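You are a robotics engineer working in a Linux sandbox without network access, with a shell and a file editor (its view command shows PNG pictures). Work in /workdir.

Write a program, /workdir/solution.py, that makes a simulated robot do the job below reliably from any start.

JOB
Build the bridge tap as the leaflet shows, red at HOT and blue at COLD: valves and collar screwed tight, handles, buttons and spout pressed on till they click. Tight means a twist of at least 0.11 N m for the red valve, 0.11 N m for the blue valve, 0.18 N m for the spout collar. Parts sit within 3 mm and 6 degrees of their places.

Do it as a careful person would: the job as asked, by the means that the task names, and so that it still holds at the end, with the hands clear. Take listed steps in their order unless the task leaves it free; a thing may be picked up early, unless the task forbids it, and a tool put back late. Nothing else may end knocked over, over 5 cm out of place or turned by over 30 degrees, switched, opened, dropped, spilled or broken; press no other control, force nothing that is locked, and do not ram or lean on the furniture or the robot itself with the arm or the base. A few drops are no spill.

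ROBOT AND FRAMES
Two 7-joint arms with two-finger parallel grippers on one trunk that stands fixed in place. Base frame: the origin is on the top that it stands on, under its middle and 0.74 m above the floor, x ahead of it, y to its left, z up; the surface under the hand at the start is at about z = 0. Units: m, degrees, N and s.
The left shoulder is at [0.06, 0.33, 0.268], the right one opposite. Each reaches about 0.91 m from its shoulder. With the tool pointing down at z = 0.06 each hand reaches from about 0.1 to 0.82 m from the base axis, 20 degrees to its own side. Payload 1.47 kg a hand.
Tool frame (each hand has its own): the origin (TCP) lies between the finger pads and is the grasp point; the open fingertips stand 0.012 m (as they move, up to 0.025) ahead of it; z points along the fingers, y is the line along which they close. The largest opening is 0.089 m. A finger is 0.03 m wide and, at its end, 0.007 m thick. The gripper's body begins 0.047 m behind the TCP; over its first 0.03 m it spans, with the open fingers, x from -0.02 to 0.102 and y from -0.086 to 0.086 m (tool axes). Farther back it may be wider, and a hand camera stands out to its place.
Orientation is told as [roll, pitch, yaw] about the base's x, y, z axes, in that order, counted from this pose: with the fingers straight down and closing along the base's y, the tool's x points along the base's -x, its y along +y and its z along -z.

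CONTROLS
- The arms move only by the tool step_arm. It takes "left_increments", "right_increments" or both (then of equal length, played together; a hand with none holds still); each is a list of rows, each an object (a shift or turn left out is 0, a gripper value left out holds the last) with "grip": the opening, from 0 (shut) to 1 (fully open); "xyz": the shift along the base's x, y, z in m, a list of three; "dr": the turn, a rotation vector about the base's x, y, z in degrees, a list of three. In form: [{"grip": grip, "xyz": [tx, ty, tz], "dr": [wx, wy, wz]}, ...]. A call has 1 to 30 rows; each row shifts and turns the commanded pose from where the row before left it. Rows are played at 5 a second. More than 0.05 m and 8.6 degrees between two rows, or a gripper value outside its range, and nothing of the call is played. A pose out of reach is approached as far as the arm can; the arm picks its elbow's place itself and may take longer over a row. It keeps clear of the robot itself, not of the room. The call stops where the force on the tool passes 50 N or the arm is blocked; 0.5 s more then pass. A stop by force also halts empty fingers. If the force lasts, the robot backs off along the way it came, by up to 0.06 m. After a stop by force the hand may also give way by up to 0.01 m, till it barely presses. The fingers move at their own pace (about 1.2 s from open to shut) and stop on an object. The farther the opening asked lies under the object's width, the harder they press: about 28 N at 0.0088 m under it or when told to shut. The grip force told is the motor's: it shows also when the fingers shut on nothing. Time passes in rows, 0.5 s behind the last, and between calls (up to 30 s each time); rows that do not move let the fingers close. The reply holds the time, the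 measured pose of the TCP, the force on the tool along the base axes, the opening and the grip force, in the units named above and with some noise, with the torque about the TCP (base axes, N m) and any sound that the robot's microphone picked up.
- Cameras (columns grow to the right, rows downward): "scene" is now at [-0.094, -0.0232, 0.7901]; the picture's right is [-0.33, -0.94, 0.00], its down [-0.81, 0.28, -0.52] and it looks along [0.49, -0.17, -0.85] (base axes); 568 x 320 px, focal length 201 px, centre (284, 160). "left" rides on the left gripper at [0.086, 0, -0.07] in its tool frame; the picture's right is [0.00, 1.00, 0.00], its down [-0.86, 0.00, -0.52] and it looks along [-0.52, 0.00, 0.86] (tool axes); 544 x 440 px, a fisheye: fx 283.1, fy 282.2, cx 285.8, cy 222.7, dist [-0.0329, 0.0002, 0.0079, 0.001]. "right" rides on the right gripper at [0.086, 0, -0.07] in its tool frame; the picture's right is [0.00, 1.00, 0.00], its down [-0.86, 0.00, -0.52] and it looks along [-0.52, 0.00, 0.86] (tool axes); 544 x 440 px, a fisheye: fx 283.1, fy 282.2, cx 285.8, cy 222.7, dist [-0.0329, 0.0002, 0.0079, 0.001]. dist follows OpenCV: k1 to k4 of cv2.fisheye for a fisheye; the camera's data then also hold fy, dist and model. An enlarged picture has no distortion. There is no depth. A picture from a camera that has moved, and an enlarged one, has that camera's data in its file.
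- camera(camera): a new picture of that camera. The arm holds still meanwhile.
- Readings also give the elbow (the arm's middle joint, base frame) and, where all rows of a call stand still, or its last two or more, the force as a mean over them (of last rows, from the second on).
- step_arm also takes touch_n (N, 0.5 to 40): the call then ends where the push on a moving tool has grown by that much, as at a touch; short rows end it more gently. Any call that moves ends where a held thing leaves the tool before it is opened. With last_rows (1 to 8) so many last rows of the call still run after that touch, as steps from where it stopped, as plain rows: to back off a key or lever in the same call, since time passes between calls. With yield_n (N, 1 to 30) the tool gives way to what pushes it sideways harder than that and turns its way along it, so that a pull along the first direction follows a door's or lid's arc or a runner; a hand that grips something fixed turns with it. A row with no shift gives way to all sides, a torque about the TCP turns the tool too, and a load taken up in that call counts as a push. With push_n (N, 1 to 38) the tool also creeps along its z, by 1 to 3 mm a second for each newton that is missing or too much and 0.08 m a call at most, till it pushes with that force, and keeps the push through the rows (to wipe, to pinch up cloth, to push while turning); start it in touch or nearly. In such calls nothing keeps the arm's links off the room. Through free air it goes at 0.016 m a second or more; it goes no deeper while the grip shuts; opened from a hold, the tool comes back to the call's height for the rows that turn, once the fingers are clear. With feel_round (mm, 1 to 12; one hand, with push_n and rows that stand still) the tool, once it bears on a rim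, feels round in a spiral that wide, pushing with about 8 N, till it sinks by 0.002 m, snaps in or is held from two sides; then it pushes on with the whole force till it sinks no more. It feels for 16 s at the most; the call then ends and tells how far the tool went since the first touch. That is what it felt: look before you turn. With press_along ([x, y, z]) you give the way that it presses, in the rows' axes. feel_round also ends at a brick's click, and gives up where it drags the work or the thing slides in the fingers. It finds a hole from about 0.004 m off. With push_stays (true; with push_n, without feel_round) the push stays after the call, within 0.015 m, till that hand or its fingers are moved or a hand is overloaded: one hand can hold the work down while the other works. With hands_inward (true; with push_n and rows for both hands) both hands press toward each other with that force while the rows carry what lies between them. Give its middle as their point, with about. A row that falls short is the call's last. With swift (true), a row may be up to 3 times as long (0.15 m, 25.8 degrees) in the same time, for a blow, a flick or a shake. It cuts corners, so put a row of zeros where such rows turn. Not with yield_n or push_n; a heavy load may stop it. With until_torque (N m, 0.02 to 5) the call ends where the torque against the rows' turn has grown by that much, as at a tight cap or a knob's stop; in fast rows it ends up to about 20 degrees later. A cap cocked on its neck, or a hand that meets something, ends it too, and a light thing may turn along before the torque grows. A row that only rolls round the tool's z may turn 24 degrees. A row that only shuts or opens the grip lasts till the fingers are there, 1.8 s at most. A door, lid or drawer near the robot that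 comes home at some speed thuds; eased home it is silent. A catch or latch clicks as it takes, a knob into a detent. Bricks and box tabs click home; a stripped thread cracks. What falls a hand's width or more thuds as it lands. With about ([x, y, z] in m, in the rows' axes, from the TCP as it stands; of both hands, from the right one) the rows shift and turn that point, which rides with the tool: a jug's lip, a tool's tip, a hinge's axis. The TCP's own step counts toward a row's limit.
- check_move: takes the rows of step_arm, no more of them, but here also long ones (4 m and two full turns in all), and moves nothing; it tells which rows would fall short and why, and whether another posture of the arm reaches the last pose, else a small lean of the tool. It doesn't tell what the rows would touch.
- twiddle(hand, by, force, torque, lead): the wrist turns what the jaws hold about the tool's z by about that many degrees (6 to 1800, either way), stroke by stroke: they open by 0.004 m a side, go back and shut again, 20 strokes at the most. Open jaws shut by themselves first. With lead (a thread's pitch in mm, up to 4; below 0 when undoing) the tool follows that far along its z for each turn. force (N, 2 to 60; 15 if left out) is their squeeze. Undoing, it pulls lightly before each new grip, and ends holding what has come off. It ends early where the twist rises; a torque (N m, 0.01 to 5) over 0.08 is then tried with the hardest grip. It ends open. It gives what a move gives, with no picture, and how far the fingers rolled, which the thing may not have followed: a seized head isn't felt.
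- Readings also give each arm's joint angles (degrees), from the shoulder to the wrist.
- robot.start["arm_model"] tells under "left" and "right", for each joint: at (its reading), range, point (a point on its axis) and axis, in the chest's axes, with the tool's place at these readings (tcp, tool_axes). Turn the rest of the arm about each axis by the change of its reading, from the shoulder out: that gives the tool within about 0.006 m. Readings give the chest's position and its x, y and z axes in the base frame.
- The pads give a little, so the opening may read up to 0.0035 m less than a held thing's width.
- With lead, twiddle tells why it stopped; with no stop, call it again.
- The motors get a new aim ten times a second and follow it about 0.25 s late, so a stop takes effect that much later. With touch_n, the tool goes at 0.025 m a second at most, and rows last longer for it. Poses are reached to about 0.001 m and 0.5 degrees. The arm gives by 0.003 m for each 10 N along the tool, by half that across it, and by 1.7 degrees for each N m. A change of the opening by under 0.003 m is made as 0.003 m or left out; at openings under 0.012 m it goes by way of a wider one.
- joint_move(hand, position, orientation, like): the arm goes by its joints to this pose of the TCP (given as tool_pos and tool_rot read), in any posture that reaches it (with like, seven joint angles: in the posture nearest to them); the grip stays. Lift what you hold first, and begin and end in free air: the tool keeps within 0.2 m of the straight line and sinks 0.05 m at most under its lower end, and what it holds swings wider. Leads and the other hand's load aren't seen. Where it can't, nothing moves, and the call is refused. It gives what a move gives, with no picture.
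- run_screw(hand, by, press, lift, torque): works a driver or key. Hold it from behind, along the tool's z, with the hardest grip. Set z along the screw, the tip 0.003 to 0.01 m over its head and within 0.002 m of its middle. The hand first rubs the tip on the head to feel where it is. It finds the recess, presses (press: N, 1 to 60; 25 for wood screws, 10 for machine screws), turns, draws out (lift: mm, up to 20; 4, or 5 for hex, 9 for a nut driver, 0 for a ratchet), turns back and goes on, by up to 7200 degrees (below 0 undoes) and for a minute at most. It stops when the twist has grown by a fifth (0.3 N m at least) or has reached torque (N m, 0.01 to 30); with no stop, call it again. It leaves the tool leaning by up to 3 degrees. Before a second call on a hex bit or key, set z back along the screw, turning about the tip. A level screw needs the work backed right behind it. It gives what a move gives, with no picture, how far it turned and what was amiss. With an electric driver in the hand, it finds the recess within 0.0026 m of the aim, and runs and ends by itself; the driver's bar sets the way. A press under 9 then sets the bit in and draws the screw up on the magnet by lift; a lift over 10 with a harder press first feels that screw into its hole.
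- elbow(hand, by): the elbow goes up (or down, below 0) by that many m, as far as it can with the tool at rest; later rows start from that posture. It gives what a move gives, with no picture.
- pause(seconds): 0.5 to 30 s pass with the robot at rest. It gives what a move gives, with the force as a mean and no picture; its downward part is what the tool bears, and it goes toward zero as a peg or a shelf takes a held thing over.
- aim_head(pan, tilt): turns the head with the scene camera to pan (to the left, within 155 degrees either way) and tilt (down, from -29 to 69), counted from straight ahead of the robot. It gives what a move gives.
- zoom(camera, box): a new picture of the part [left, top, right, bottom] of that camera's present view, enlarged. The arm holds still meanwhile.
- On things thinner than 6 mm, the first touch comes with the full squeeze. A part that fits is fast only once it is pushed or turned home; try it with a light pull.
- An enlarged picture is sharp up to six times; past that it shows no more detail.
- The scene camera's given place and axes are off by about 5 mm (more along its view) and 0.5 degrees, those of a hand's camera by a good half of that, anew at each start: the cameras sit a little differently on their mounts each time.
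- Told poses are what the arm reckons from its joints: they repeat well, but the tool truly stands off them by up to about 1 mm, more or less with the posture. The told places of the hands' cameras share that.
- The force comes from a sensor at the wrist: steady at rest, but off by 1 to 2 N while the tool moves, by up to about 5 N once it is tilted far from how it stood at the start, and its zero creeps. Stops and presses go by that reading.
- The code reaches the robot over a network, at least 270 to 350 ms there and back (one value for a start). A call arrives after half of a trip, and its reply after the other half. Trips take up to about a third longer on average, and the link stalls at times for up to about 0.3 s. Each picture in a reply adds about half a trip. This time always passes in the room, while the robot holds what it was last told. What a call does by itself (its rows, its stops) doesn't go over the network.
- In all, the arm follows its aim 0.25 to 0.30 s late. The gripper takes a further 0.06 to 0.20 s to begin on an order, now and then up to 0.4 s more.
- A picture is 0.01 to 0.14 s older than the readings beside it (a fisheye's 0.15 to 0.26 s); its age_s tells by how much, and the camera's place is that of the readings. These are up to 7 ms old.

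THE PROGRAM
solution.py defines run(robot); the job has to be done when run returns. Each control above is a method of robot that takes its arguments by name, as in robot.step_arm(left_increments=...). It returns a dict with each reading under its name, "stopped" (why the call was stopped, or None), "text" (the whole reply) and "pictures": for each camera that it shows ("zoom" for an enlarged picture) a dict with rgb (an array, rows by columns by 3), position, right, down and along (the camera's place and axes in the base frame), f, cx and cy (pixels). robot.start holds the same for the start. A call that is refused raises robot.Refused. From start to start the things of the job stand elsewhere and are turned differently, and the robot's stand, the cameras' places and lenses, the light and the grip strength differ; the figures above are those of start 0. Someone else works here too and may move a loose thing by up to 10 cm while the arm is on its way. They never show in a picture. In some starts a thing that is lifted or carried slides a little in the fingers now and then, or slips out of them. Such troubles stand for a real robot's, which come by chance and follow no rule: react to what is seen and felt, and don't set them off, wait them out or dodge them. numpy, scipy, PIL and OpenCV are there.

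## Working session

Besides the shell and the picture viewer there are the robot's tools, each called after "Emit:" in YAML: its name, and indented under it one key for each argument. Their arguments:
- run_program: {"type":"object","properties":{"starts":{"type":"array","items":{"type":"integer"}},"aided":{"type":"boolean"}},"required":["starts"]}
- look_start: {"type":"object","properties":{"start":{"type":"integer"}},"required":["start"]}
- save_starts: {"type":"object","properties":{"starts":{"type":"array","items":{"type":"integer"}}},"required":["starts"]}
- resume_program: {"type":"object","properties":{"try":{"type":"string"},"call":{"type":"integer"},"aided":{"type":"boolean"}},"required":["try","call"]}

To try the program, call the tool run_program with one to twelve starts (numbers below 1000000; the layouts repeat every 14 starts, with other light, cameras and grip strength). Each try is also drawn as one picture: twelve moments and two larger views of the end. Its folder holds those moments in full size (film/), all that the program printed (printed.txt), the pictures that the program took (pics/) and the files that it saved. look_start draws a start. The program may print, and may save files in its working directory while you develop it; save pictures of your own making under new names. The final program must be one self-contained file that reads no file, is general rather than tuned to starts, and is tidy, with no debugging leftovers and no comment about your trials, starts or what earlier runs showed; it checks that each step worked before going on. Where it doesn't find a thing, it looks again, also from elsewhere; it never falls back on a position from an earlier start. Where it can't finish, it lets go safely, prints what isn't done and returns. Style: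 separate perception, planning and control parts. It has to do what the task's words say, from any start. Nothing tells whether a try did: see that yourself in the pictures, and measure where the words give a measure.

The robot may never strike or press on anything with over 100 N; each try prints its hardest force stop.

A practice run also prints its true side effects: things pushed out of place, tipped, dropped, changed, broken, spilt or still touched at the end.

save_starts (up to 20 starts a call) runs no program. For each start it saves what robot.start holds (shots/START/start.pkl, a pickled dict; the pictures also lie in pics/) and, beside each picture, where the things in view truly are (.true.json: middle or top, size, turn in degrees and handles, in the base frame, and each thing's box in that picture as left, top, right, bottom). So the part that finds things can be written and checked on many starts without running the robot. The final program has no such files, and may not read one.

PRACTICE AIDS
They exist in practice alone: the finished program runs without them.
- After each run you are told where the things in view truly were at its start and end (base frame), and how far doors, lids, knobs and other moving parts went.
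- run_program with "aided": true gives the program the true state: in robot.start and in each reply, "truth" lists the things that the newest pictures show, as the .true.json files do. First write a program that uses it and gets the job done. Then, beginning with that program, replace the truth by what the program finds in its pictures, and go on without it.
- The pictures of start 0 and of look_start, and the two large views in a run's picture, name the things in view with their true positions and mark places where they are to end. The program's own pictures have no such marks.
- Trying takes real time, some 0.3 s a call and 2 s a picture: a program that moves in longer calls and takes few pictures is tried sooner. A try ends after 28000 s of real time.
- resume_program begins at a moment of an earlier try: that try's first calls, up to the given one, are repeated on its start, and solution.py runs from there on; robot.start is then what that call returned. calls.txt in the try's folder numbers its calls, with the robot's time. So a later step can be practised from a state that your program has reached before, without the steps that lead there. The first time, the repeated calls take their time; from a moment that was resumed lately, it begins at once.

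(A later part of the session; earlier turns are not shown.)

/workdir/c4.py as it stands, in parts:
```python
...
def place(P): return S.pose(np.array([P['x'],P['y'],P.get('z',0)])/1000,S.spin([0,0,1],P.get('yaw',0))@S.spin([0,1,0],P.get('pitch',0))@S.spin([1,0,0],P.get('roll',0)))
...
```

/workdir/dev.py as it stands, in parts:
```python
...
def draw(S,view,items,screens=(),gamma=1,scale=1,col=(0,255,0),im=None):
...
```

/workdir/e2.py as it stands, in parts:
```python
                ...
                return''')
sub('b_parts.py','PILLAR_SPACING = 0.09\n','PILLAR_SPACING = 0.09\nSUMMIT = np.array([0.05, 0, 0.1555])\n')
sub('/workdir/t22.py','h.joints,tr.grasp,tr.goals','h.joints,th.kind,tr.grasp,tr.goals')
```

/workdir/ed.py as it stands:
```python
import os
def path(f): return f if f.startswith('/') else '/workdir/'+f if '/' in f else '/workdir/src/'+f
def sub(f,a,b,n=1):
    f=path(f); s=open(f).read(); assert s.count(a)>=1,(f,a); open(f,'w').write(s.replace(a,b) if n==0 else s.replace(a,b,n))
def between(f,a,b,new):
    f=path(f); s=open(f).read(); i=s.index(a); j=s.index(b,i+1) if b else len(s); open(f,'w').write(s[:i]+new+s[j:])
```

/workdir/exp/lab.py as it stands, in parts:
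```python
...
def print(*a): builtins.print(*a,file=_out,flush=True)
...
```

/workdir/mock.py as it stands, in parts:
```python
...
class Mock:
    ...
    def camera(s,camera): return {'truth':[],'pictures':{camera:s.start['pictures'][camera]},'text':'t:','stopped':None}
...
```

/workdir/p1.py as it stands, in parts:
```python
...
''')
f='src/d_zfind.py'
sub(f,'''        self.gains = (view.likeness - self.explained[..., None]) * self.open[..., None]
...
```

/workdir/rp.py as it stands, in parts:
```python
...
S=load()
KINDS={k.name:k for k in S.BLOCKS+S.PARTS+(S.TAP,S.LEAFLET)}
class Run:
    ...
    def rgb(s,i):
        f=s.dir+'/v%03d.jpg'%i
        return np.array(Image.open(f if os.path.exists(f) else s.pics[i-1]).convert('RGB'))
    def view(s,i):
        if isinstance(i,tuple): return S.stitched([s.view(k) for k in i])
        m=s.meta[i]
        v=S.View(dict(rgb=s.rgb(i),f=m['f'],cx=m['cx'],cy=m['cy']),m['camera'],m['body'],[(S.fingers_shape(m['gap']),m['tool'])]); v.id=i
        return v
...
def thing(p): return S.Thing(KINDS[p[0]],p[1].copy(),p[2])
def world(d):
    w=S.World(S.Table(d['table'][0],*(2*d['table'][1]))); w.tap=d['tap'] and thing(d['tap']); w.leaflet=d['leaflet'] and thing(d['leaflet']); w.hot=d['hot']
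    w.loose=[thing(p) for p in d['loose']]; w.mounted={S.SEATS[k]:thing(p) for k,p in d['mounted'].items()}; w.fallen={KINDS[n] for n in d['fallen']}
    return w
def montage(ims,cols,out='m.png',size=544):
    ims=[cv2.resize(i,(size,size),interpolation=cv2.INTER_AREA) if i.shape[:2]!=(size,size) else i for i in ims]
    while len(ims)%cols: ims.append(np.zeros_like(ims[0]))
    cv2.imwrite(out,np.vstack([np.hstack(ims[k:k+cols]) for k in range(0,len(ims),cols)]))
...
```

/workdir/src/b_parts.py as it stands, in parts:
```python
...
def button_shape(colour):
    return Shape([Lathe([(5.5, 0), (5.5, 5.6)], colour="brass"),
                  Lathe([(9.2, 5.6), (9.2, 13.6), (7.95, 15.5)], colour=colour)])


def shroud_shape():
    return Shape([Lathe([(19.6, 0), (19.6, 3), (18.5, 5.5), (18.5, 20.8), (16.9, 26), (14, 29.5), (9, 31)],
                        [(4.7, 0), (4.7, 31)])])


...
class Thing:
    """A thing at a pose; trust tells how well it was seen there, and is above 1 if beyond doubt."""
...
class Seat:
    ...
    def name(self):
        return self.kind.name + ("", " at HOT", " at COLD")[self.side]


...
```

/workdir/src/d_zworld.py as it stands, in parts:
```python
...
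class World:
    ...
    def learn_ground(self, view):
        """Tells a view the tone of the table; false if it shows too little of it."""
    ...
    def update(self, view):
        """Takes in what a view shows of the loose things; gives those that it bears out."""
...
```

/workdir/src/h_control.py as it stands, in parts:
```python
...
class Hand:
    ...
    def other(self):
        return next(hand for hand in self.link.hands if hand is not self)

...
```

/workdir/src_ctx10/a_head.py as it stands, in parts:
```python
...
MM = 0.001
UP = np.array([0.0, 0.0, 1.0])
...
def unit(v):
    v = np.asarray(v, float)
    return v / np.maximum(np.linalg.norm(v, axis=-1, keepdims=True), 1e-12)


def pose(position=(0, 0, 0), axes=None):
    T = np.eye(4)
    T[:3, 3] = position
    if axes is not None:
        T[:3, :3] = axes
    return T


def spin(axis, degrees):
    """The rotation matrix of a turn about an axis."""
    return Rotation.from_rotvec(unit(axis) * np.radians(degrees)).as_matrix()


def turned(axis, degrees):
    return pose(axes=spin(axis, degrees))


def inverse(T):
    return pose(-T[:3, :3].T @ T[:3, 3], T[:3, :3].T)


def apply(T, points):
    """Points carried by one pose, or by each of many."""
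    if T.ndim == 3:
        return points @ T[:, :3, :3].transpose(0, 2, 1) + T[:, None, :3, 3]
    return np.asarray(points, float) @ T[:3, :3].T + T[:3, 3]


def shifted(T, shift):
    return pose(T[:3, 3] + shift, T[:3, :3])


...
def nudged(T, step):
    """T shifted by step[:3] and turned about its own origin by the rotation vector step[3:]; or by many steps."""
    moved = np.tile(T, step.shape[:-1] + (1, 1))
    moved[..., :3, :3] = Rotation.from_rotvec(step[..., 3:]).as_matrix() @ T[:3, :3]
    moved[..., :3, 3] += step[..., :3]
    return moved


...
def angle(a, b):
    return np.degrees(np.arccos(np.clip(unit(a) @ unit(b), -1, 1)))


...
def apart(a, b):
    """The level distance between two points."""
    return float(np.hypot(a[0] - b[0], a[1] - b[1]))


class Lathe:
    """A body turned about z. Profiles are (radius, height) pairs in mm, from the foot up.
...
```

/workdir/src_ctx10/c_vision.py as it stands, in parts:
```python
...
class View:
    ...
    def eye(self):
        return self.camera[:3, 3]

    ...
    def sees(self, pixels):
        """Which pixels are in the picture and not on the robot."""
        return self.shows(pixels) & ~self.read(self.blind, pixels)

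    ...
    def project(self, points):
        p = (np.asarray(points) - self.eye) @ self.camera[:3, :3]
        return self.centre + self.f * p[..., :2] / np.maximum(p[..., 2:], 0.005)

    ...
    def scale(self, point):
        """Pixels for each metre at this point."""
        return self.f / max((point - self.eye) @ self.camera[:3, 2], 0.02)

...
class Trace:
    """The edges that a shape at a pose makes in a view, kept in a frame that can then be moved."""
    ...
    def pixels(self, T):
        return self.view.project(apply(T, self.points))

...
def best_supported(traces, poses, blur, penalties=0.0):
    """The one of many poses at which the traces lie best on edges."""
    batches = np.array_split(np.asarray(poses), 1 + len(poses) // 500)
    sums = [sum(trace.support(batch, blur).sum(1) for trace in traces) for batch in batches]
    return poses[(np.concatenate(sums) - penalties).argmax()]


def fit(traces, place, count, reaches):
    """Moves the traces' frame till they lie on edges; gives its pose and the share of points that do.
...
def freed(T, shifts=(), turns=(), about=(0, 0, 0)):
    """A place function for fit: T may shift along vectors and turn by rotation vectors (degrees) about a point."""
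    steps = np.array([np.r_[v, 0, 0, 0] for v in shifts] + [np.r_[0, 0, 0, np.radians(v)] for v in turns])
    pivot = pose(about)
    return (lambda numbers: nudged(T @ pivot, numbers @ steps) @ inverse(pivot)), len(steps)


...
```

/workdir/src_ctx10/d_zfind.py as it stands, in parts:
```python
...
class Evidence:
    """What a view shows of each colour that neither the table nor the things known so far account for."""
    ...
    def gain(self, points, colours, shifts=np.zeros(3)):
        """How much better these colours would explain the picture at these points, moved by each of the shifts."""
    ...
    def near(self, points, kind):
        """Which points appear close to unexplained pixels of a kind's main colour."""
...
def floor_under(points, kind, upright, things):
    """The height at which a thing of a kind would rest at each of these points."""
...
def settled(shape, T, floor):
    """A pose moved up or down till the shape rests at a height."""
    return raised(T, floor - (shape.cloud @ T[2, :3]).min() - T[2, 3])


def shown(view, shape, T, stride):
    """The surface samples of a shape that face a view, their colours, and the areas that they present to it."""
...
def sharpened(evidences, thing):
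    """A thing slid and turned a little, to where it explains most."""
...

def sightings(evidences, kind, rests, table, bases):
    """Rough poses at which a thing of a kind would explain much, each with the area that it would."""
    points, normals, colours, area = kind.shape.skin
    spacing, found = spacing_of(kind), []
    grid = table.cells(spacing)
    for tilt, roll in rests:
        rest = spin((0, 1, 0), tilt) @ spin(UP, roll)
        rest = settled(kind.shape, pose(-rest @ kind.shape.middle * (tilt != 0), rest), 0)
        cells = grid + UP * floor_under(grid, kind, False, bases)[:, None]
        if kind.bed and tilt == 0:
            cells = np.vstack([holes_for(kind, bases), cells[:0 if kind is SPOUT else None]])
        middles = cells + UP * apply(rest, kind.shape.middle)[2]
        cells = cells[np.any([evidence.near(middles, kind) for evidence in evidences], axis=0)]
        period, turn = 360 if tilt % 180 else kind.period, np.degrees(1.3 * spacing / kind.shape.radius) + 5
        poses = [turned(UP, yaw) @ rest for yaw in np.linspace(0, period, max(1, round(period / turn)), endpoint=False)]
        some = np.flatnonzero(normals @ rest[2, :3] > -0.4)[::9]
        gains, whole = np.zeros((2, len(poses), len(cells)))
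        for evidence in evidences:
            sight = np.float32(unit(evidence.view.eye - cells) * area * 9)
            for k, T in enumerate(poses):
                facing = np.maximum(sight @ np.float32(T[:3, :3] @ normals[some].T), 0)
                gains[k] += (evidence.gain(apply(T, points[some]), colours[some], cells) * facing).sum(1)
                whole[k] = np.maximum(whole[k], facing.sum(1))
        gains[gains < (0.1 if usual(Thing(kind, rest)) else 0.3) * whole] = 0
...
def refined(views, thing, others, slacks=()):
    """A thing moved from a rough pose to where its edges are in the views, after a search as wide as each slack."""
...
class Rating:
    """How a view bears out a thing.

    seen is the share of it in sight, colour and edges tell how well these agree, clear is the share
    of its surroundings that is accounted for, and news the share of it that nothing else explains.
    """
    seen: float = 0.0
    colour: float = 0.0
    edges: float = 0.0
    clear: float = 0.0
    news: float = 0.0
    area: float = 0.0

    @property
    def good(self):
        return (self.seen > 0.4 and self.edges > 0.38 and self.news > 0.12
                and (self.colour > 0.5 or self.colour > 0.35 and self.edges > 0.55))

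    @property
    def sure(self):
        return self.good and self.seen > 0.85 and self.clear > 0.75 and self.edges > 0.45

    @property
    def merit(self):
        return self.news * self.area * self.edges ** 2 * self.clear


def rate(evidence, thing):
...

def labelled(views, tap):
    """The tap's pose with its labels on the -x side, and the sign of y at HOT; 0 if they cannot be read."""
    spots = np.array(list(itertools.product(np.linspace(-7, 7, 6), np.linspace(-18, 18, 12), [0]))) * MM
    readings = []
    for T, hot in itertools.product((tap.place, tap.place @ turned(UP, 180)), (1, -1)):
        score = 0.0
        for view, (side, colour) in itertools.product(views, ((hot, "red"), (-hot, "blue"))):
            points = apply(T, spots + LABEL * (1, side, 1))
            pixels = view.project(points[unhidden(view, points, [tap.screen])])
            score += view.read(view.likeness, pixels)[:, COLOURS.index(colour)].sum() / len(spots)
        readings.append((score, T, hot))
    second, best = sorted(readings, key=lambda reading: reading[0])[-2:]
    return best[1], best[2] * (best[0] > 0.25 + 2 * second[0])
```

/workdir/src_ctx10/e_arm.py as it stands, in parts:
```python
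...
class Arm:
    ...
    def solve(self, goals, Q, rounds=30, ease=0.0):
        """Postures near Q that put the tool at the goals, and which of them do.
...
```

```bash
cd /workdir; export OMP_NUM_THREADS=1 OPENBLAS_NUM_THREADS=1; cat > t37.py <<'EOF'
from rp import *
ims=[]
for n in (1,2,3,8,9,10,12):
    r=Run('029_start%d'%n)
    for e in r.events:
        if e['kind']!='fallen': continue
        t=e['truth']; c=np.array(t['centre']); print(n,e['view'],e['name'][-8:],t.get('tilt'),t.get('yaw'),np.round(c*1000), end=' ; ')
        if 'shroud' in e['name'] and (t.get('tilt') or 0)>20:
            for i in e['view']:
                v=r.view(i); p=v.project(c).astype(int); h=int(0.033*v.scale(c)); ims.append(cv2.copyMakeBorder(v.rgb[...,::-1],400,400,400,400,0)[p[1]-h+400:p[1]+h+400,p[0]-h+400:p[0]+h+400])
    print()
montage(ims[:9],min(len(ims),3) if len(ims)<7 else 5,size=300)
EOF
python3 t37.py
```

```text
1 (19, 20, 21) ue valve 90 20.0 [123. 246.  12.] ; 1 (29, 30, 31) x button 90 72.0 [446. 137.  10.] ; 1 (34, 35, 36) e shroud 0 50.0 [388. -78.  16.] ; 1 (41, 42, 43) t collar 0 144.0 [ 308. -199.   13.] ; 
2 (17, 18, 19) s handle 0 -141.0 [406.  20.  11.] ; 2 (22, 23, 24) s handle 0 1.0 [348. 327.  11.] ; 2 (29, 30) ed valve 90 -175.0 [61. 37. 12.] ; 2 (39, 40, 41) x button 180 -69.0 [334.  -3.   8.] ; 2 (49, 50, 51) ue valve 90 -125.0 [ -55. -223.   12.] ; 2 (54, 55, 56) e shroud 0 145.0 [ 410. -433.   16.] ; 2 (63, 64, 65) x button 16 -32.0 [206.  33.  21.] ; 2 (72, 73, 74) ck spout 91 -158.0 [ 327. -601.   12.] ; 
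3 (28, 29, 30) ed valve 90 74.0 [ 517. -164.   12.] ; 3 (35, 36, 37) ue valve 90 38.0 [225. -27.  12.] ; 3 (40, 41) s handle 0 -76.0 [ 39. -64.  11.] ; 
8 (28, 29, 30) x button 48 -68.0 [153. -82.   9.] ; 8 (35, 36, 37) s handle 0 -90.0 [  -3. -238.   11.] ; 8 (42, 43, 44) ed valve 90 -102.0 [ 213. -144.   12.] ; 8 (54, 55, 56) t collar 0 -127.0 [ 478. -502.   13.] ; 8 (61, 62) ue valve 90 89.0 [ 115. -261.   12.] ; 
9 (17, 18, 19) s handle 0 58.0 [375.  78.  11.] ; 9 (24, 25, 26) ue valve 0 -55.0 [212.  37.  33.] ; 9 (31, 32, 33) x button 48 -91.0 [378. -18.   9.] ; 
10 (17, 18) e shroud 0 119.0 [117. -69.  16.] ; 10 (24, 25, 26) lon bush 180 -7.0 [ 147. -310.   13.] ; 10 (29, 30, 31) e shroud 180 -168.0 [ 368. -255.   16.] ; 10 (36, 37, 38) ed valve 90 -82.0 [183. 165.  12.] ; 10 (43, 44, 45) ue valve 90 54.0 [217. 389.  12.] ; 10 (48, 49, 50) s handle 180 -101.0 [271. 340.  11.] ; 10 (53, 54, 55) s handle 0 62.0 [409. 352.  11.] ; 10 (60, 61, 62) t collar 0 -35.0 [ 204. -319.   13.] ; 10 (70, 71, 72) x button 48 -39.0 [ 382. -204.    9.] ; 
12 (25, 26, 27) e shroud 180 -10.0 [ 151. -228.   16.] ; 12 (30, 31, 32) s handle 0 -130.0 [134. 196.  11.] ; 12 (35, 36, 37) s handle 0 -95.0 [355. 122.  11.] ; 12 (56, 57, 58) lon bush 81 28.0 [  98. -512.   14.] ; 12 (63, 64, 65) t collar 0 -84.0 [ 392. -451.   13.] ; 12 (70, 71, 72) ed valve 90 -101.0 [207. -72.  12.] ; 
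```

View /workdir/m.png

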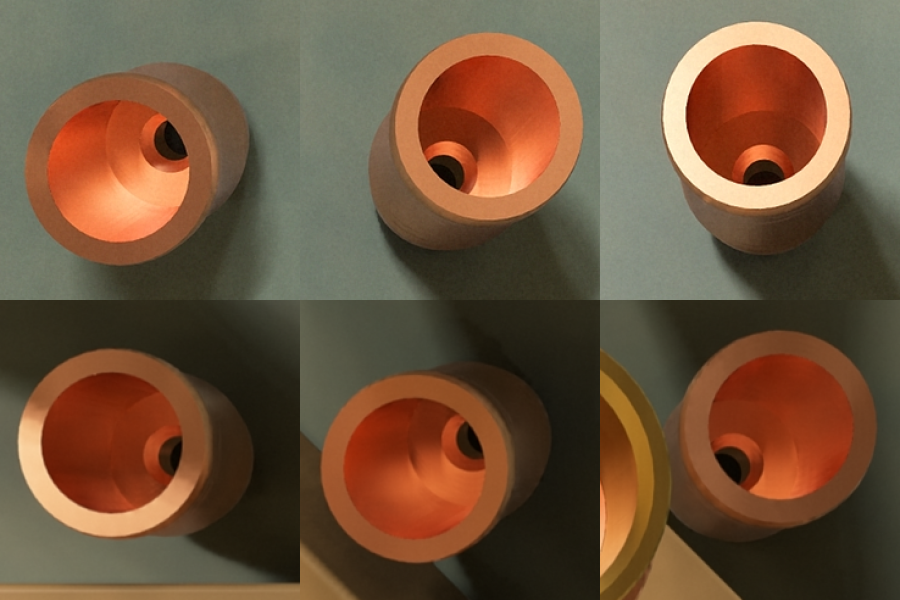

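```bash
cd /workdir; export OMP_NUM_THREADS=1 OPENBLAS_NUM_THREADS=1; cat > e3.py <<'EOF'
from ed import *
sub('b_parts.py','[(4.7, 0), (4.7, 31)])])','[(14.6, 0), (14.6, 19), (13, 22.5), (4.7, 27.5), (4.7, 31)])])')
sub('d_zfind.py','''def sightings(evidences, kind, rests, table, bases):''','''def rest_poses(kind, tilt, roll, pitch):
    """The poses, about a pitch apart round the vertical, in which a thing rests so on the table at the origin."""
    rest = spin((0, 1, 0), tilt) @ spin(UP, roll)
    rest = settled(kind.shape, pose(-rest @ kind.shape.middle * (tilt != 0), rest), 0)
    period = 360 if tilt % 180 else kind.period
    return [turned(UP, yaw) @ rest for yaw in np.linspace(0, period, max(1, round(period / pitch)), endpoint=False)]


def sightings(evidences, kind, rests, table, bases):''')
sub('d_zfind.py','''        rest = spin((0, 1, 0), tilt) @ spin(UP, roll)
        rest = settled(kind.shape, pose(-rest @ kind.shape.middle * (tilt != 0), rest), 0)
        cells = grid +''','''        poses = rest_poses(kind, tilt, roll, np.degrees(1.3 * spacing / kind.shape.radius) + 5)
        rest, cells = poses[0], grid +''')
sub('d_zfind.py','''        period, turn = 360 if tilt % 180 else kind.period, np.degrees(1.3 * spacing / kind.shape.radius) + 5
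        poses = [turned(UP, yaw) @ rest for yaw in np.linspace(0, period, max(1, round(period / turn)), endpoint=False)]
''','')
sub('d_zfind.py','''def labelled(views, tap):''','''def afloat(views, thing, screens, slack):
    """A thing moved freely to where its edges are in the views, by about a slack at its rim."""
    shape, T = thing.kind.shape, thing.place
    for reaches in ((2, 1.5, 1), (1, 0.7)):
        turns = np.eye(3) * np.degrees(slack / shape.radius)
        T = fit([Trace(view, shape, T, screens) for view in views], *freed(T, np.eye(3) * slack, turns, shape.middle),
                np.multiply(reaches, slack))[0]
    return Thing(thing.kind, T)


def agreement(evidences, thing):
    """How well several views bear out a thing, when each may be a little off."""
    ratings = []
    for evidence in evidences:
        trace = Trace(evidence.view, *thing.screen, [other.screen for other in evidence.things])
        T = fit([trace], *freed(thing.place, evidence.view.camera[:3, :2].T * 0.0007), (0.0015, 0.001, 0.0006))[0]
        ratings.append(rate(evidence, Thing(thing.kind, T)))
    return ratings


def likely_poses(evidences, kind, near):
    """For each way in which a thing of a kind may rest near a point, the poses that explain most."""
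    views, others = [evidence.view for evidence in evidences], evidences[0].things
    offsets = np.linspace(-1, 1, 15) * (0.012 + kind.shape.radius / 8)
    cells = np.array(list(itertools.product(near[0] + offsets, near[1] + offsets, [0])))
    cells[:, 2] = floor_under(cells, kind, False, others)
    for tilt, roll in kind.rests + kind.falls:
        found = []
        for T in rest_poses(kind, tilt, roll, 15):
            T, gains = shifted(T, -apply(T, kind.shape.middle) * (1, 1, 0)), 0
            for evidence in evidences:
                points, colours, areas = shown(evidence.view, kind.shape, shifted(T, near * (1, 1, 0)), 3)
                gains = gains + evidence.gain(apply(T, points), colours, cells) @ areas
            found.append((gains.max(), shifted(T, cells[gains.argmax()])))
        gains = np.array([gain for gain, _ in found])
        peaks = np.flatnonzero((gains >= np.roll(gains, 1)) & (gains >= np.roll(gains, -1)))
        for k in peaks[np.argsort(-gains[peaks])][:3]:
            yield refined(views, sharpened(evidences, Thing(kind, found[k][1])), others)


def labelled(views, tap):''')
EOF
PYTHONPATH=/workdir python3 e3.py; cat > t38.py <<'EOF'
from rp import *
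import time
rng=np.random.default_rng(0); ims=[]
for n in (1,2,3,8,9,10,12):
    r=Run('029_start%d'%n)
    for e in r.events:
        if e['kind']!='fallen' or 'valve'==e['name'][-5:] or os.environ.get('K','') not in e['name']: continue
        t=e['truth']; c=np.array(t['centre']); k=KINDS[e['name']]; w=world(e['world']); t0=time.time()
        views=[r.view(i) for i in e['view']]; ev=[S.Evidence(v,w.table,w.things) for v in views if w.learn_ground(v)]
        out=[]
        for th in S.likely_poses(ev,k,c+rng.normal(0,0.003,3)):
            R=S.agreement(ev,th); m=lambda a:np.mean([getattr(x,a) for x in R])
            out.append((np.mean([x.merit for x in R]),'t%.0f d%.0f e%.0f c%.0f g%.0f l%.0f'%(S.angle(th.place[:3,2],S.UP),1000*S.apart(th.middle,c),100*m('edges'),100*m('colour'),1e6*np.mean([x.news*x.area for x in R]),100*m('clear')),th))
        out.sort(key=lambda x:-x[0]); print(n,e['view'][0],e['name'][-6:],t.get('tilt'),'%.0fs'%(time.time()-t0),' | '.join('%.2f '%(a/out[0][0])+b for a,b,_ in out[:3]),flush=True)
EOF
python3 t38.py
```

```text
1 29 button 90 2s 1.00 t89 d1 e69 c90 g39 l100 | 0.96 t91 d1 e68 c90 g38 l100 | 0.89 t0 d1 e66 c77 g38 l100
1 34 shroud 0 1s 1.00 t0 d1 e81 c94 g1321 l100 | 0.11 t94 d3 e36 c89 g830 l81 | 0.07 t92 d2 e27 c85 g790 l86
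1 41 collar 0 2s 1.00 t0 d2 e75 c95 g1185 l91 | 0.16 t180 d2 e36 c93 g777 l91 | 0.06 t89 d2 e24 c88 g887 l78
2 17 handle 0 1s 1.00 t0 d2 e57 c95 g866 l100 | 0.79 t180 d1 e55 c96 g824 l100 | 0.14 t180 d3 e30 c85 g556 l85
2 22 handle 0 1s 1.00 t0 d3 e58 c92 g809 l100 | 0.59 t180 d1 e49 c87 g699 l100 | 0.02 t0 d17 e22 c65 g115 l80
2 39 button 180 2s 1.00 t180 d1 e75 c68 g182 l98 | 0.40 t0 d1 e72 c37 g84 l100 | 0.23 t45 d1 e61 c37 g80 l94
2 54 shroud 0 1s 1.00 t0 d2 e80 c99 g1415 l100 | 0.07 t94 d1 e29 c96 g956 l82 | 0.05 t93 d1 e23 c95 g1045 l70
2 63 button 16 2s 1.00 t48 d3 e34 c61 g190 l85 | 0.90 t180 d2 e46 c45 g123 l98 | 0.67 t48 d4 e30 c61 g179 l83
2 72  spout 91 3s 1.00 t90 d1 e65 c96 g4982 l100 | 0.25 t90 d19 e44 c95 g3198 l85 | 0.03 t90 d6 e25 c81 g1492 l74
3 40 handle 0 1s 1.00 t180 d1 e55 c92 g682 l100 | 0.99 t0 d0 e52 c93 g710 l97 | 0.03 t0 d16 e18 c73 g253 l63
8 28 button 48 2s 1.00 t49 d1 e71 c88 g261 l100 | 0.76 t0 d1 e60 c86 g260 l100 | 0.61 t48 d1 e53 c85 g249 l99
8 35 handle 0 1s 1.00 t0 d1 e60 c96 g858 l100 | 0.51 t180 d1 e46 c92 g710 l100 | 0.01 t0 d15 e16 c66 g182 l75
8 54 collar 0 1s 1.00 t0 d1 e84 c97 g1251 l100 | 0.15 t180 d1 e39 c97 g842 l100 | 0.02 t89 d4 e15 c88 g873 l79
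9 17 handle 0 2s 1.00 t0 d1 e63 c97 g913 l100 | 0.63 t180 d1 e54 c94 g791 l100 | 0.01 t180 d16 e17 c67 g176 l73
9 31 button 48 2s 1.00 t49 d1 e67 c85 g252 l100 | 0.74 t47 d1 e57 c80 g242 l100 | 0.63 t0 d0 e54 c81 g238 l100
10 17 shroud 0 1s 1.00 t0 d1 e81 c89 g1261 l100 | 0.13 t94 d2 e39 c88 g810 l88 | 0.09 t93 d8 e29 c85 g927 l82
10 24 n bush 180 2s 1.00 t180 d1 e61 c71 g261 l100 | 0.28 t0 d2 e37 c76 g218 l98 | 0.13 t83 d0 e23 c75 g188 l95
10 29 shroud 180 2s 1.00 t180 d2 e67 c92 g687 l100 | 0.19 t90 d3 e36 c57 g596 l86 | 0.13 t91 d4 e29 c63 g656 l84
10 48 handle 180 2s 1.00 t180 d1 e57 c92 g720 l100 | 0.84 t0 d1 e53 c92 g787 l100 | 0.00 t0 d17 e18 c57 g67 l79
10 53 handle 0 1s 1.00 t0 d1 e61 c91 g779 l100 | 0.45 t180 d1 e46 c87 g620 l99 | 0.01 t0 d17 e21 c59 g95 l79
10 60 collar 0 2s 1.00 t0 d1 e69 c91 g1045 l100 | 0.14 t180 d2 e31 c90 g668 l99 | 0.05 t91 d1 e20 c85 g741 l85
10 70 button 48 2s 1.00 t0 d3 e61 c88 g254 l95 | 0.85 t48 d2 e61 c83 g231 l97 | 0.78 t48 d2 e58 c83 g230 l97
12 25 shroud 180 2s 1.00 t180 d0 e82 c92 g633 l99 | 0.17 t93 d4 e39 c51 g521 l88 | 0.16 t92 d3 e36 c54 g551 l79
12 30 handle 0 1s 1.00 t0 d0 e64 c98 g919 l100 | 0.63 t180 d1 e53 c95 g823 l100
12 35 handle 0 1s 1.00 t0 d1 e64 c97 g912 l100 | 0.63 t180 d0 e54 c94 g801 l100
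12 56 n bush 81 2s 1.00 t82 d0 e56 c93 g333 l100 | 0.15 t81 d2 e19 c86 g331 l94 | 0.06 t180 d8 e17 c84 g202 l88
12 63 collar 0 2s 1.00 t0 d1 e81 c94 g1199 l100 | 0.15 t180 d1 e38 c93 g800 l100 | 0.03 t88 d2 e17 c88 g881 l74
```

```bash
cd /workdir; export OMP_NUM_THREADS=1 OPENBLAS_NUM_THREADS=1; cat > t39.py <<'EOF'
from rp import *
ims=[]
for n,v0,m in ((3,40,2),(10,48,2),(10,70,3),(1,29,3),(2,63,2)):
    r=Run('029_start%d'%n)
    e=[e for e in r.events if e['kind']=='fallen' and e['view'][0]==v0][0]
    c=np.array(e['truth']['centre']); k=KINDS[e['name']]
    for i in e['view'][:m]:
        v=r.view(i); p=v.project(c).astype(int); h=int(1.25*k.shape.radius*v.scale(c)); im=cv2.resize(cv2.copyMakeBorder(v.rgb[...,::-1],400,400,400,400,0)[p[1]-h+400:p[1]+h+400,p[0]-h+400:p[0]+h+400],(250,250),interpolation=cv2.INTER_CUBIC)
        cv2.putText(im,'%d:%d %s %d'%(n,i,e['truth']['tilt'],2*h),(5,20),0,0.6,(0,255,255),1); ims.append(im)
montage(ims,6,size=250)
EOF
python3 t39.py
```

```text
(no output)
```

View /workdir/m.png

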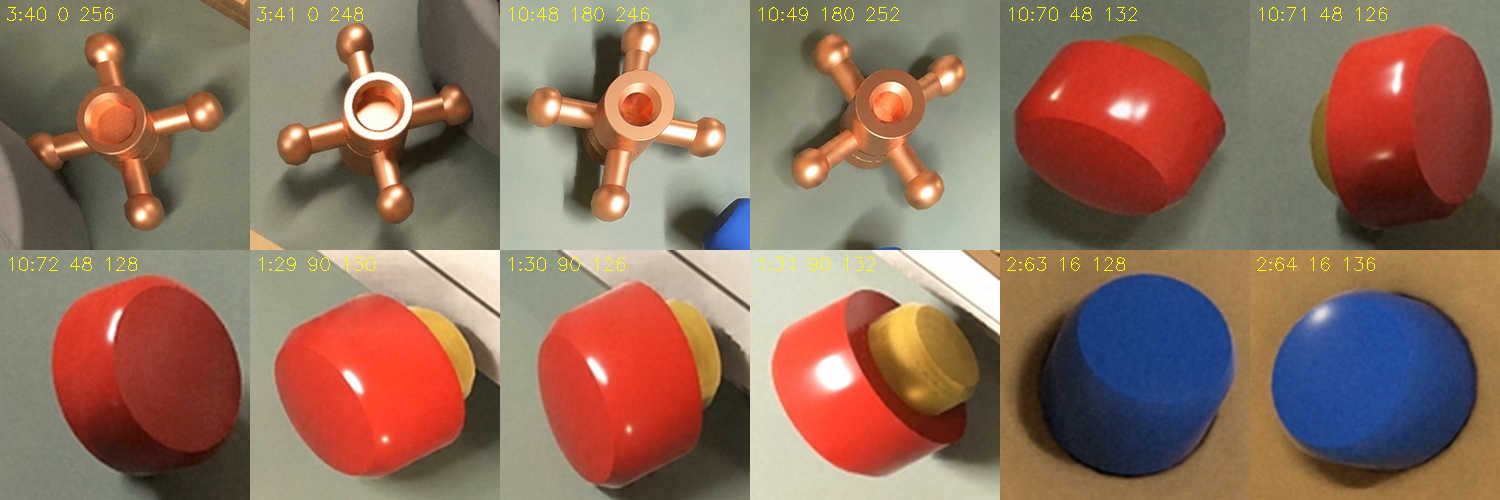

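```bash
cd /workdir; export OMP_NUM_THREADS=1 OPENBLAS_NUM_THREADS=1; cat > t39.py <<'EOF'
from rp import *
ims=[]
for n,v0,m in ((10,70,2),(1,29,3),(2,39,1),(10,48,1),(3,40,1)):
    r=Run('029_start%d'%n)
    e=[e for e in r.events if e['kind']=='fallen' and e['view'][0]==v0][0]
    c=np.array(e['truth']['centre']); k=KINDS[e['name']]; w=world(e['world'])
    views=[r.view(i) for i in e['view']]; ev=[S.Evidence(v,w.table,w.things) for v in views if w.learn_ground(v)]
    th=max((t for t in S.likely_poses(ev,k,c) if abs(S.angle(t.place[:3,2],S.UP)-e['truth']['tilt'])<15),key=lambda t:np.mean([x.merit for x in S.agreement(ev,t)]))
    for v in views[:m]:
        t=S.afloat([v],th,[],0.0007); sc=3 if k.period==0 else 3
        p=(v.project(c)*sc).astype(int); h=int((0.015 if k.period==0 else 0.017)*v.scale(c)*sc); im=draw(S,v,[t.screen],scale=sc,gamma=0.8); im=cv2.resize(im[p[1]-h:p[1]+h,p[0]-h:p[0]+h],(340,340),interpolation=cv2.INTER_AREA)
        ims.append(im)
montage(ims,4,size=340)
EOF
python3 t39.py
```

```text
(no output)
```

View /workdir/m.png

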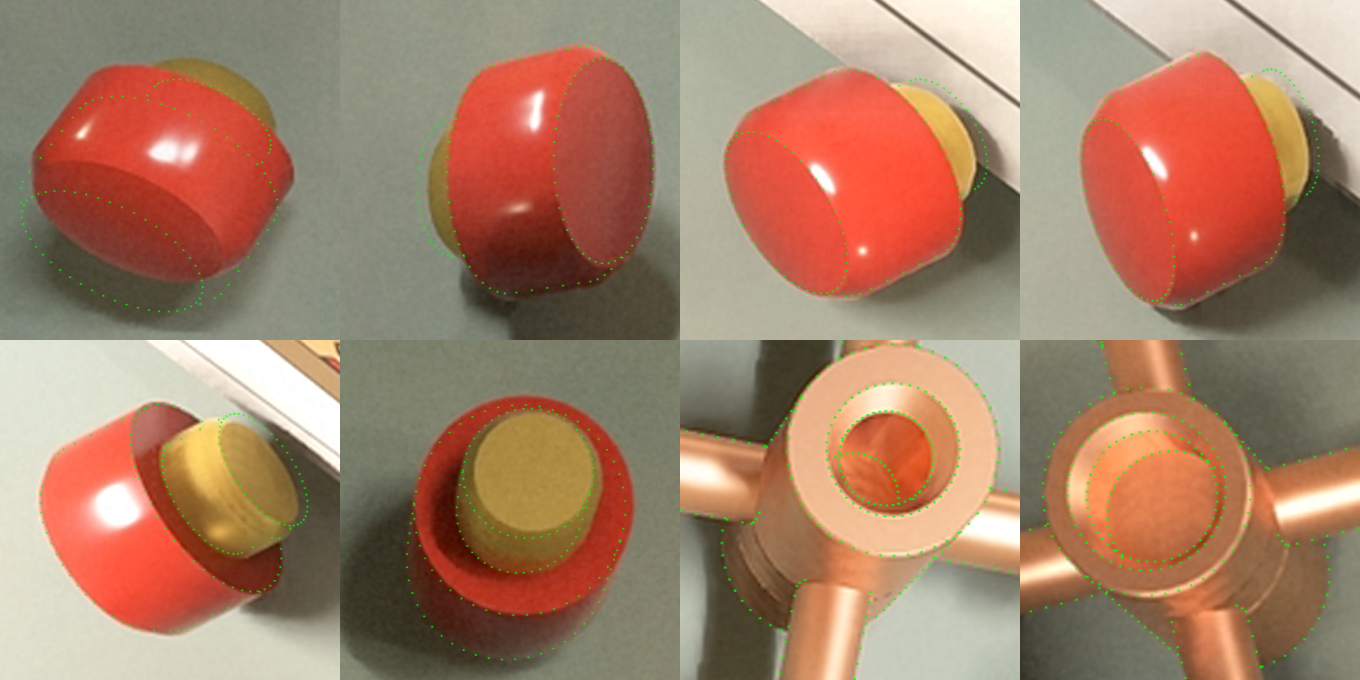

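```bash
cd /workdir; export OMP_NUM_THREADS=1 OPENBLAS_NUM_THREADS=1; cat > e4.py <<'EOF'
from ed import *
sub('b_parts.py','Lathe([(5.5, 0), (5.5, 5.6)], colour="brass")','Lathe([(4.7, 0), (5.7, 1.3), (5.7, 5.6)], colour="brass")')
between('d_zfind.py','def afloat(','def labelled(','''def slid(evidence, thing, slack):
    """A thing slid level, by up to a slack, to where it explains most in a view; and the area that it explains."""
    offsets = np.linspace(-slack, slack, 17)
    shifts = np.array(list(itertools.product(offsets, offsets, [0])))
    points, colours, areas = shown(evidence.view, *thing.screen, 3)
    gains = evidence.gain(apply(thing.place, points), colours, shifts) @ areas
    return Thing(thing.kind, shifted(thing.place, shifts[gains.argmax()])), gains.max()


def snapped(evidence, thing):
    """A thing slid level and turned a little about the vertical, till it lies on the edges in a view."""
    shape, T, screens = thing.kind.shape, thing.place, [other.screen for other in evidence.things]
    for reaches in ((0.003, 0.002, 0.0015), (0.0012, 0.0008, 0.0005)):
        place = freed(T, np.eye(3)[:2] * 0.002, [UP * np.degrees(0.0008 / shape.radius)], shape.middle)
        T = fit([Trace(evidence.view, shape, T, screens)], *place, reaches)[0]
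    return Thing(thing.kind, T)


def likely_poses(evidences, kind, near):
    """The ways in which a thing of a kind may rest near a point; each as a list of the thing as each view has it."""
    foot = near * (1, 1, 0) + UP * floor_under(near[None], kind, False, evidences[0].things)
    for tilt, roll in kind.rests + kind.falls:
        things = [Thing(kind, shifted(T, foot - apply(T, kind.shape.middle) * (1, 1, 0)))
                  for T in rest_poses(kind, tilt, roll, 10)]
        found = [[slid(evidence, thing, 0.01 + kind.shape.radius / 8) for evidence in evidences] for thing in things]
        gains = np.array([sum(gain for _, gain in row) for row in found])
        peaks = np.flatnonzero((gains >= np.roll(gains, 1)) & (gains >= np.roll(gains, -1)))
        for k in peaks[np.argsort(-gains[peaks])][:3]:
            yield [snapped(evidence, thing) for evidence, (thing, _) in zip(evidences, found[k])]


def own_support(evidences, things, rivals):
    """How well the views bear out those edges of a thing that a rival would not make."""
    support = [0.3] * 5
    for evidence, thing, rival in zip(evidences, things, rivals):
        screens = [other.screen for other in evidence.things]
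        own, other = (Trace(evidence.view, *one.screen, screens, most=2000) for one in (thing, rival))
        if len(own) and len(other):
            alone = cdist(own.pixels(thing.place), other.pixels(rival.place)).min(1) > 0.0009 * own.scale
            support += list(own.support(thing.place, 0.0004)[alone])
    return np.mean(support)


def labelled(''')
sub('d_zfind.py','def labelled(def labelled(','def labelled(')
EOF
PYTHONPATH=/workdir python3 e4.py; cat > t38.py <<'EOF'
from rp import *
import time
rng=np.random.default_rng(0); ims=[]
for n in (1,2,3,8,9,10,12):
    r=Run('029_start%d'%n)
    for e in r.events:
        if e['kind']!='fallen' or not re.search(os.environ.get('K','button|handle|bush|spout$'),e['name']): continue
        t=e['truth']; c=np.array(t['centre']); k=KINDS[e['name']]; w=world(e['world']); t0=time.time()
        views=[r.view(i) for i in e['view']]; ev=[S.Evidence(v,w.table,w.things) for v in views if w.learn_ground(v)]
        out=[]
        for ths in S.likely_poses(ev,k,c+rng.normal(0,0.003,3)):
            R=[S.rate(a,b) for a,b in zip(ev,ths)]; m=lambda a:np.mean([getattr(x,a) for x in R])
            out.append((np.mean([x.merit for x in R]),'t%.0f e%.0f g%.0f'%(S.angle(ths[0].place[:3,2],S.UP),100*m('edges'),1e6*np.mean([x.news*x.area for x in R])),ths))
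        out.sort(key=lambda x:-x[0]); print(n,e['view'][0],e['name'][-6:],t.get('tilt'),'%.0fs'%(time.time()-t0),' | '.join('%.2f '%(a/out[0][0])+b+(' duel %.2f:%.2f'%(S.own_support(ev,out[0][2],x),S.own_support(ev,x,out[0][2])) if x is not out[0][2] else '') for a,b,x in out[:3] if a>0.3*out[0][0]),flush=True)
EOF
python3 t38.py
```

```text
1 29 button 90 3s 1.00 t90 e32 g39 | 0.77 t48 e31 g37 duel 0.25:0.20 | 0.71 t48 e26 g40 duel 0.32:0.14
2 17 handle 0 2s 1.00 t0 e66 g927 | 0.62 t180 e55 g827 duel 0.61:0.12
2 22 handle 0 2s 1.00 t0 e67 g866 | 0.60 t180 e54 g782 duel 0.67:0.11
2 39 button 180 2s 1.00 t180 e80 g187 | 0.66 t0 e80 g115 duel 0.76:0.44 | 0.39 t48 e56 g103 duel 0.74:0.37
2 63 button 16 2s 1.00 t0 e78 g242 | 0.67 t48 e64 g225 duel 0.43:0.23 | 0.66 t48 e65 g230 duel 0.60:0.34
2 72  spout 91 3s 1.00 t90 e68 g5000 | 0.43 t90 e53 g4114 duel 0.62:0.40
3 40 handle 0 1s 1.00 t0 e49 g671 | 0.54 t180 e41 g570 duel 0.35:0.20
8 28 button 48 2s 1.00 t48 e79 g275 | 0.67 t0 e61 g276 duel 0.65:0.14 | 0.55 t48 e57 g257 duel 0.64:0.18
8 35 handle 0 1s 1.00 t0 e66 g904 | 0.63 t180 e55 g825 duel 0.67:0.12
9 17 handle 0 1s 1.00 t0 e63 g913 | 0.66 t180 e55 g813 duel 0.54:0.13
9 31 button 48 1s 1.00 t48 e73 g263 | 0.64 t48 e60 g233 duel 0.53:0.23 | 0.58 t0 e56 g249 duel 0.55:0.16
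10 24 n bush 180 1s 1.00 t180 e61 g268
10 48 handle 180 1s 1.00 t180 e69 g763 | 0.70 t0 e56 g822 duel 0.64:0.07
10 53 handle 0 1s 1.00 t0 e67 g813 | 0.58 t180 e55 g689 duel 0.73:0.17
10 70 button 48 1s 1.00 t48 e80 g275 | 0.81 t0 e74 g265 duel 0.65:0.32 | 0.79 t48 e72 g264 duel 0.57:0.21
12 30 handle 0 1s 1.00 t0 e64 g919 | 0.63 t180 e53 g823 duel 0.59:0.12
12 35 handle 0 1s 1.00 t0 e48 g796 | 0.60 t180 e40 g711 duel 0.38:0.26
12 56 n bush 81 1s 1.00 t81 e28 g355 | 0.37 t81 e19 g348 duel 0.27:0.17 | 0.33 t81 e20 g334 duel 0.27:0.19
```

```bash
cd /workdir; export OMP_NUM_THREADS=1 OPENBLAS_NUM_THREADS=1; cat > e5.py <<'EOF'
from ed import *
between('d_zfind.py','def snapped(','def likely_poses','''def snapped(evidence, thing):
    """A thing slid level and turned a little about the vertical, till it lies on the edges in a view."""
    shape, T, screens = thing.kind.shape, thing.place, [other.screen for other in evidence.things]
    steps = np.array(list(itertools.product(range(-7, 8), range(-7, 8), [0], [0], [0], np.arange(-2, 3) / shape.radius)))
    trace, pivot = Trace(evidence.view, shape, T, screens, most=100), pose(shape.middle)
    T = best_supported([trace], nudged(T @ pivot, steps * MM) @ inverse(pivot), 0.0007,
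                       0.01 * len(trace) * np.linalg.norm(steps[:, :2], axis=1))
    for reaches in ((0.002, 0.0012), (0.0012, 0.0008, 0.0005)):
        place = freed(T, np.eye(3)[:2] * 0.002, [UP * np.degrees(0.0008 / shape.radius)], shape.middle)
        T = fit([Trace(evidence.view, shape, T, screens)], *place, reaches)[0]
    return Thing(thing.kind, T)


''')
between('d_zfind.py','def own_support(','def labelled(','''def examined(evidences, thing):
    """A thing that may have fallen, as it rests by views from several sides; or None if they do not bear it out."""
    options = [(things, [rate(*pair) for pair in zip(evidences, things)])
               for things in likely_poses(evidences, thing.kind, thing.middle)]
    things, ratings = max(options, key=lambda option: sum(rating.merit for rating in option[1]))
    good = [(evidence.view.eye, one) for evidence, one, rating in zip(evidences, things, ratings) if rating.fair]
    if not good:
        return None
    middle = np.mean([one.middle for _, one in good], axis=0)
    across = np.array([np.eye(3) - np.outer(*[unit(one.middle - eye)] * 2) for eye, one in good])
    crossing = np.linalg.solve(across.sum(0) + 0.01 * np.eye(3),
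                               sum(A @ (one.middle - middle) for A, (_, one) in zip(across, good)))
    best = things[np.argmax([rating.merit for rating in ratings])]
    return Thing(thing.kind, shifted(best.place, middle + crossing * (abs(crossing[2]) > 0.004) - best.middle), 1.5)


''')
sub('d_zfind.py','''    @property
    def good(self):
        return (self.seen > 0.4 and self.edges > 0.38 and self.news > 0.12
                and (self.colour > 0.5 or self.colour > 0.35 and self.edges > 0.55))
''','''    @property
    def fair(self):
        return self.seen > 0.4 and self.edges > 0.38 and (self.colour > 0.5 or self.colour > 0.35 and self.edges > 0.55)

    @property
    def good(self):
        return self.fair and self.news > 0.12
''')
EOF
PYTHONPATH=/workdir python3 e5.py; cat > t38.py <<'EOF'
from rp import *
import time
rng=np.random.default_rng(0); ims=[]
for n in (1,2,3,8,9,10,12):
    r=Run('029_start%d'%n)
    for e in r.events:
        if e['kind']!='fallen' or not re.search(os.environ.get('K','.'),e['name']): continue
        t=e['truth']; c=np.array(t['centre']); k=KINDS[e['name']]; w=world(e['world']); t0=time.time()
        if not k.falls: continue
        views=[r.view(i) for i in e['view']]; ev=[S.Evidence(v,w.table,w.things) for v in views if w.learn_ground(v)]
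        out=[]; near=c+rng.normal(0,0.003,3)
        for ths in S.likely_poses(ev,k,near):
            R=[S.rate(a,b) for a,b in zip(ev,ths)]; m=lambda a:np.mean([getattr(x,a) for x in R])
            out.append((np.mean([x.merit for x in R]),'t%.0f e%.0f'%(S.angle(ths[0].place[:3,2],S.UP),100*m('edges')),ths))
        out.sort(key=lambda x:-x[0]); x=S.examined(ev,S.Thing(k,S.pose(near-k.shape.middle)))
        print(n,e['view'][0],e['name'][-6:],t.get('tilt'),x and np.round((x.middle-c)*1000).astype(int),' | '.join('%.2f '%(a/out[0][0])+b for a,b,x in out[:2] if a>0.3*out[0][0]),flush=True)
EOF
python3 t38.py
```

```text
1 29 button 90 [ 1 -1 -1] 1.00 t90 e59 | 0.68 t48 e49
1 34 shroud 0 [ 0  0 -1] 1.00 t0 e81
1 41 collar 0 [-1  1  0] 1.00 t0 e84
2 17 handle 0 [-1 -1  0] 1.00 t0 e66 | 0.62 t180 e55
2 22 handle 0 [-1  2  0] 1.00 t0 e67 | 0.59 t180 e54
2 39 button 180 [0 1 0] 1.00 t180 e80 | 0.68 t0 e80
2 54 shroud 0 [ 1  2 -1] 1.00 t0 e80
2 63 button 16 [ 0  0 -2] 1.00 t0 e82 | 0.67 t48 e68
2 72  spout 91 [-1 -1  1] 1.00 t90 e68 | 0.63 t90 e63
3 40 handle 0 [-1  0  0] 1.00 t0 e66 | 0.62 t180 e55
8 28 button 48 [0 0 0] 1.00 t48 e79 | 0.69 t0 e65
8 35 handle 0 [-1  0  0] 1.00 t0 e66 | 0.63 t180 e55
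8 54 collar 0 [-2  0  0] 1.00 t0 e84
9 17 handle 0 [ 1 -1  0] 1.00 t0 e63 | 0.67 t180 e55
9 31 button 48 [1 0 0] 1.00 t48 e76 | 0.59 t0 e61
10 17 shroud 0 [ 0  1 -1] 1.00 t0 e81
10 24 n bush 180 [-1 -1  0] 1.00 t180 e61 | 0.41 t0 e45
10 29 shroud 180 [ 2 -1  0] 1.00 t180 e81
10 48 handle 180 [ 1 -1  0] 1.00 t180 e69 | 0.71 t0 e57
10 53 handle 0 [0 0 0] 1.00 t0 e67 | 0.62 t180 e56
10 60 collar 0 [ 0 -1  0] 1.00 t0 e83
10 70 button 48 [0 0 0] 1.00 t48 e82 | 0.79 t0 e74
12 25 shroud 180 [0 0 0] 1.00 t180 e82
12 30 handle 0 [0 1 0] 1.00 t0 e64 | 0.63 t180 e53
12 35 handle 0 [0 1 0] 1.00 t0 e64 | 0.70 t180 e56
12 56 n bush 81 [0 0 0] 1.00 t81 e56
12 63 collar 0 [-1  1  0] 1.00 t0 e81
```

```bash
cd /workdir; export OMP_NUM_THREADS=1 OPENBLAS_NUM_THREADS=1; grep -h -B1 -A0 "NOT LOCATED" runs/029_start*/out.txt | cut -c1-150 | head -12; cat > t40.py <<'EOF'
from rp import *
ims=[]
for n,v0 in ((10,24),(12,56),(1,29)):
    r=Run('029_start%d'%n)
    e=[e for e in r.events if e['kind']=='fallen' and e['view'][0]==v0][0]
    c=np.array(e['truth']['centre']); k=KINDS[e['name']]; w=world(e['world'])
    views=[r.view(i) for i in e['view']]; ev=[S.Evidence(v,w.table,w.things) for v in views if w.learn_ground(v)]
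    th=S.examined(ev,S.Thing(k,S.pose(c-k.shape.middle)))
    ups=[u for u in r.events if u['kind']=='update' and e['t']-200<u['t']<e['t'] and k.name in u['world']['fallen']]
    for u in ups+[dict(view=i,world=e['world']) for i in e['view']]:
        v=r.view(u['view']); w=world(u['world']); w.learn_ground(v)
        if not v.sees(v.project(c)[None])[0]: continue
        E=S.Evidence(v,w.table,w.fixed); R=S.rate(E,S.snapped(E,th)); sg=[t for g,t in S.sightings([E],k,k.rests+k.falls,w.table,[]) if S.apart(t.middle,c)<0.012]
        won=[(round(S.angle(t.place[:3,2],S.UP)),t.kind.name[-5:]) for t in w.update(v) if S.apart(t.middle,c)<0.015]
        print(n,u['view'],'seen %.2f col %.2f edg %.2f clear %.2f news %.2f'%(R.seen,R.colour,R.edges,R.clear,R.news),[round(S.angle(t.place[:3,2],S.UP)) for t in sg],won)
        if k is S.BUSH:
            p=v.project(c).astype(int); h=int(0.04*v.scale(c)); ims.append(cv2.copyMakeBorder(np.uint8(np.clip(v.rgb[...,::-1],0,255)),400,400,400,400,0)[p[1]-h+400:p[1]+h+400,p[0]-h+400:p[0]+h+400])
montage(ims[:14],7,size=180)
EOF
python3 t40.py
```

```text
 461.5  view 55 0.9s valve shroud 1.73 | missing 
 461.5 NOT LOCATED
10 22 seen 1.00 col 0.93 edg 0.60 clear 1.00 news 0.68 [81, 180, 0, 81, 180, 81, 0, 0] [(180, ' bush')]
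10 23 seen 1.00 col 0.71 edg 0.70 clear 1.00 news 0.41 [81, 180, 81, 0] [(180, ' bush')]
10 24 seen 1.00 col 0.89 edg 0.59 clear 1.00 news 0.57 [81, 180, 0, 81, 180, 0] [(180, ' bush')]
10 25 seen 1.00 col 0.61 edg 0.61 clear 1.00 news 0.34 [81, 0] [(0, ' bush')]
10 26 seen 1.00 col 0.63 edg 0.61 clear 1.00 news 0.24 [81, 0] []
12 40 seen 1.00 col 0.94 edg 0.41 clear 0.37 news 0.65 [81, 180, 81, 180, 0, 180] []
12 (41, 42, 43, 44) seen 1.00 col 0.90 edg 0.53 clear 0.76 news 0.66 [81, 180, 0, 81, 81, 180] []
12 (47, 48, 49, 50) seen 1.00 col 0.76 edg 0.49 clear 0.73 news 0.28 [81] []
12 (51, 52, 53, 54) seen 1.00 col 0.94 edg 0.56 clear 0.80 news 0.61 [81, 81, 81, 180, 180, 0, 0] [(80, ' bush')]
12 55 seen 1.00 col 0.93 edg 0.46 clear 0.77 news 0.57 [81, 180, 81, 0, 0] []
12 56 seen 1.00 col 0.88 edg 0.65 clear 0.90 news 0.31 [81, 81, 0] []
12 57 seen 1.00 col 0.84 edg 0.43 clear 0.82 news 0.74 [81, 180, 81, 0, 81, 180, 0, 0, 0] [(82, ' bush')]
12 58 seen 1.00 col 0.94 edg 0.54 clear 0.79 news 0.67 [81, 180, 81, 180, 0, 81, 180] []
1 (24, 25, 26, 27) seen 1.00 col 0.92 edg 0.70 clear 1.00 news 0.34 [48, 0, 90] [(0, 'utton')]
1 28 seen 1.00 col 0.89 edg 0.69 clear 1.00 news 0.29 [0] [(0, 'utton')]
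1 29 seen 1.00 col 0.97 edg 0.73 clear 1.00 news 0.00 [] []
1 30 seen 1.00 col 0.93 edg 0.73 clear 1.00 news 0.00 [] []
1 31 seen 1.00 col 0.83 edg 0.70 clear 1.00 news 0.45 [48, 0, 90, 0] [(90, 'utton')]
```

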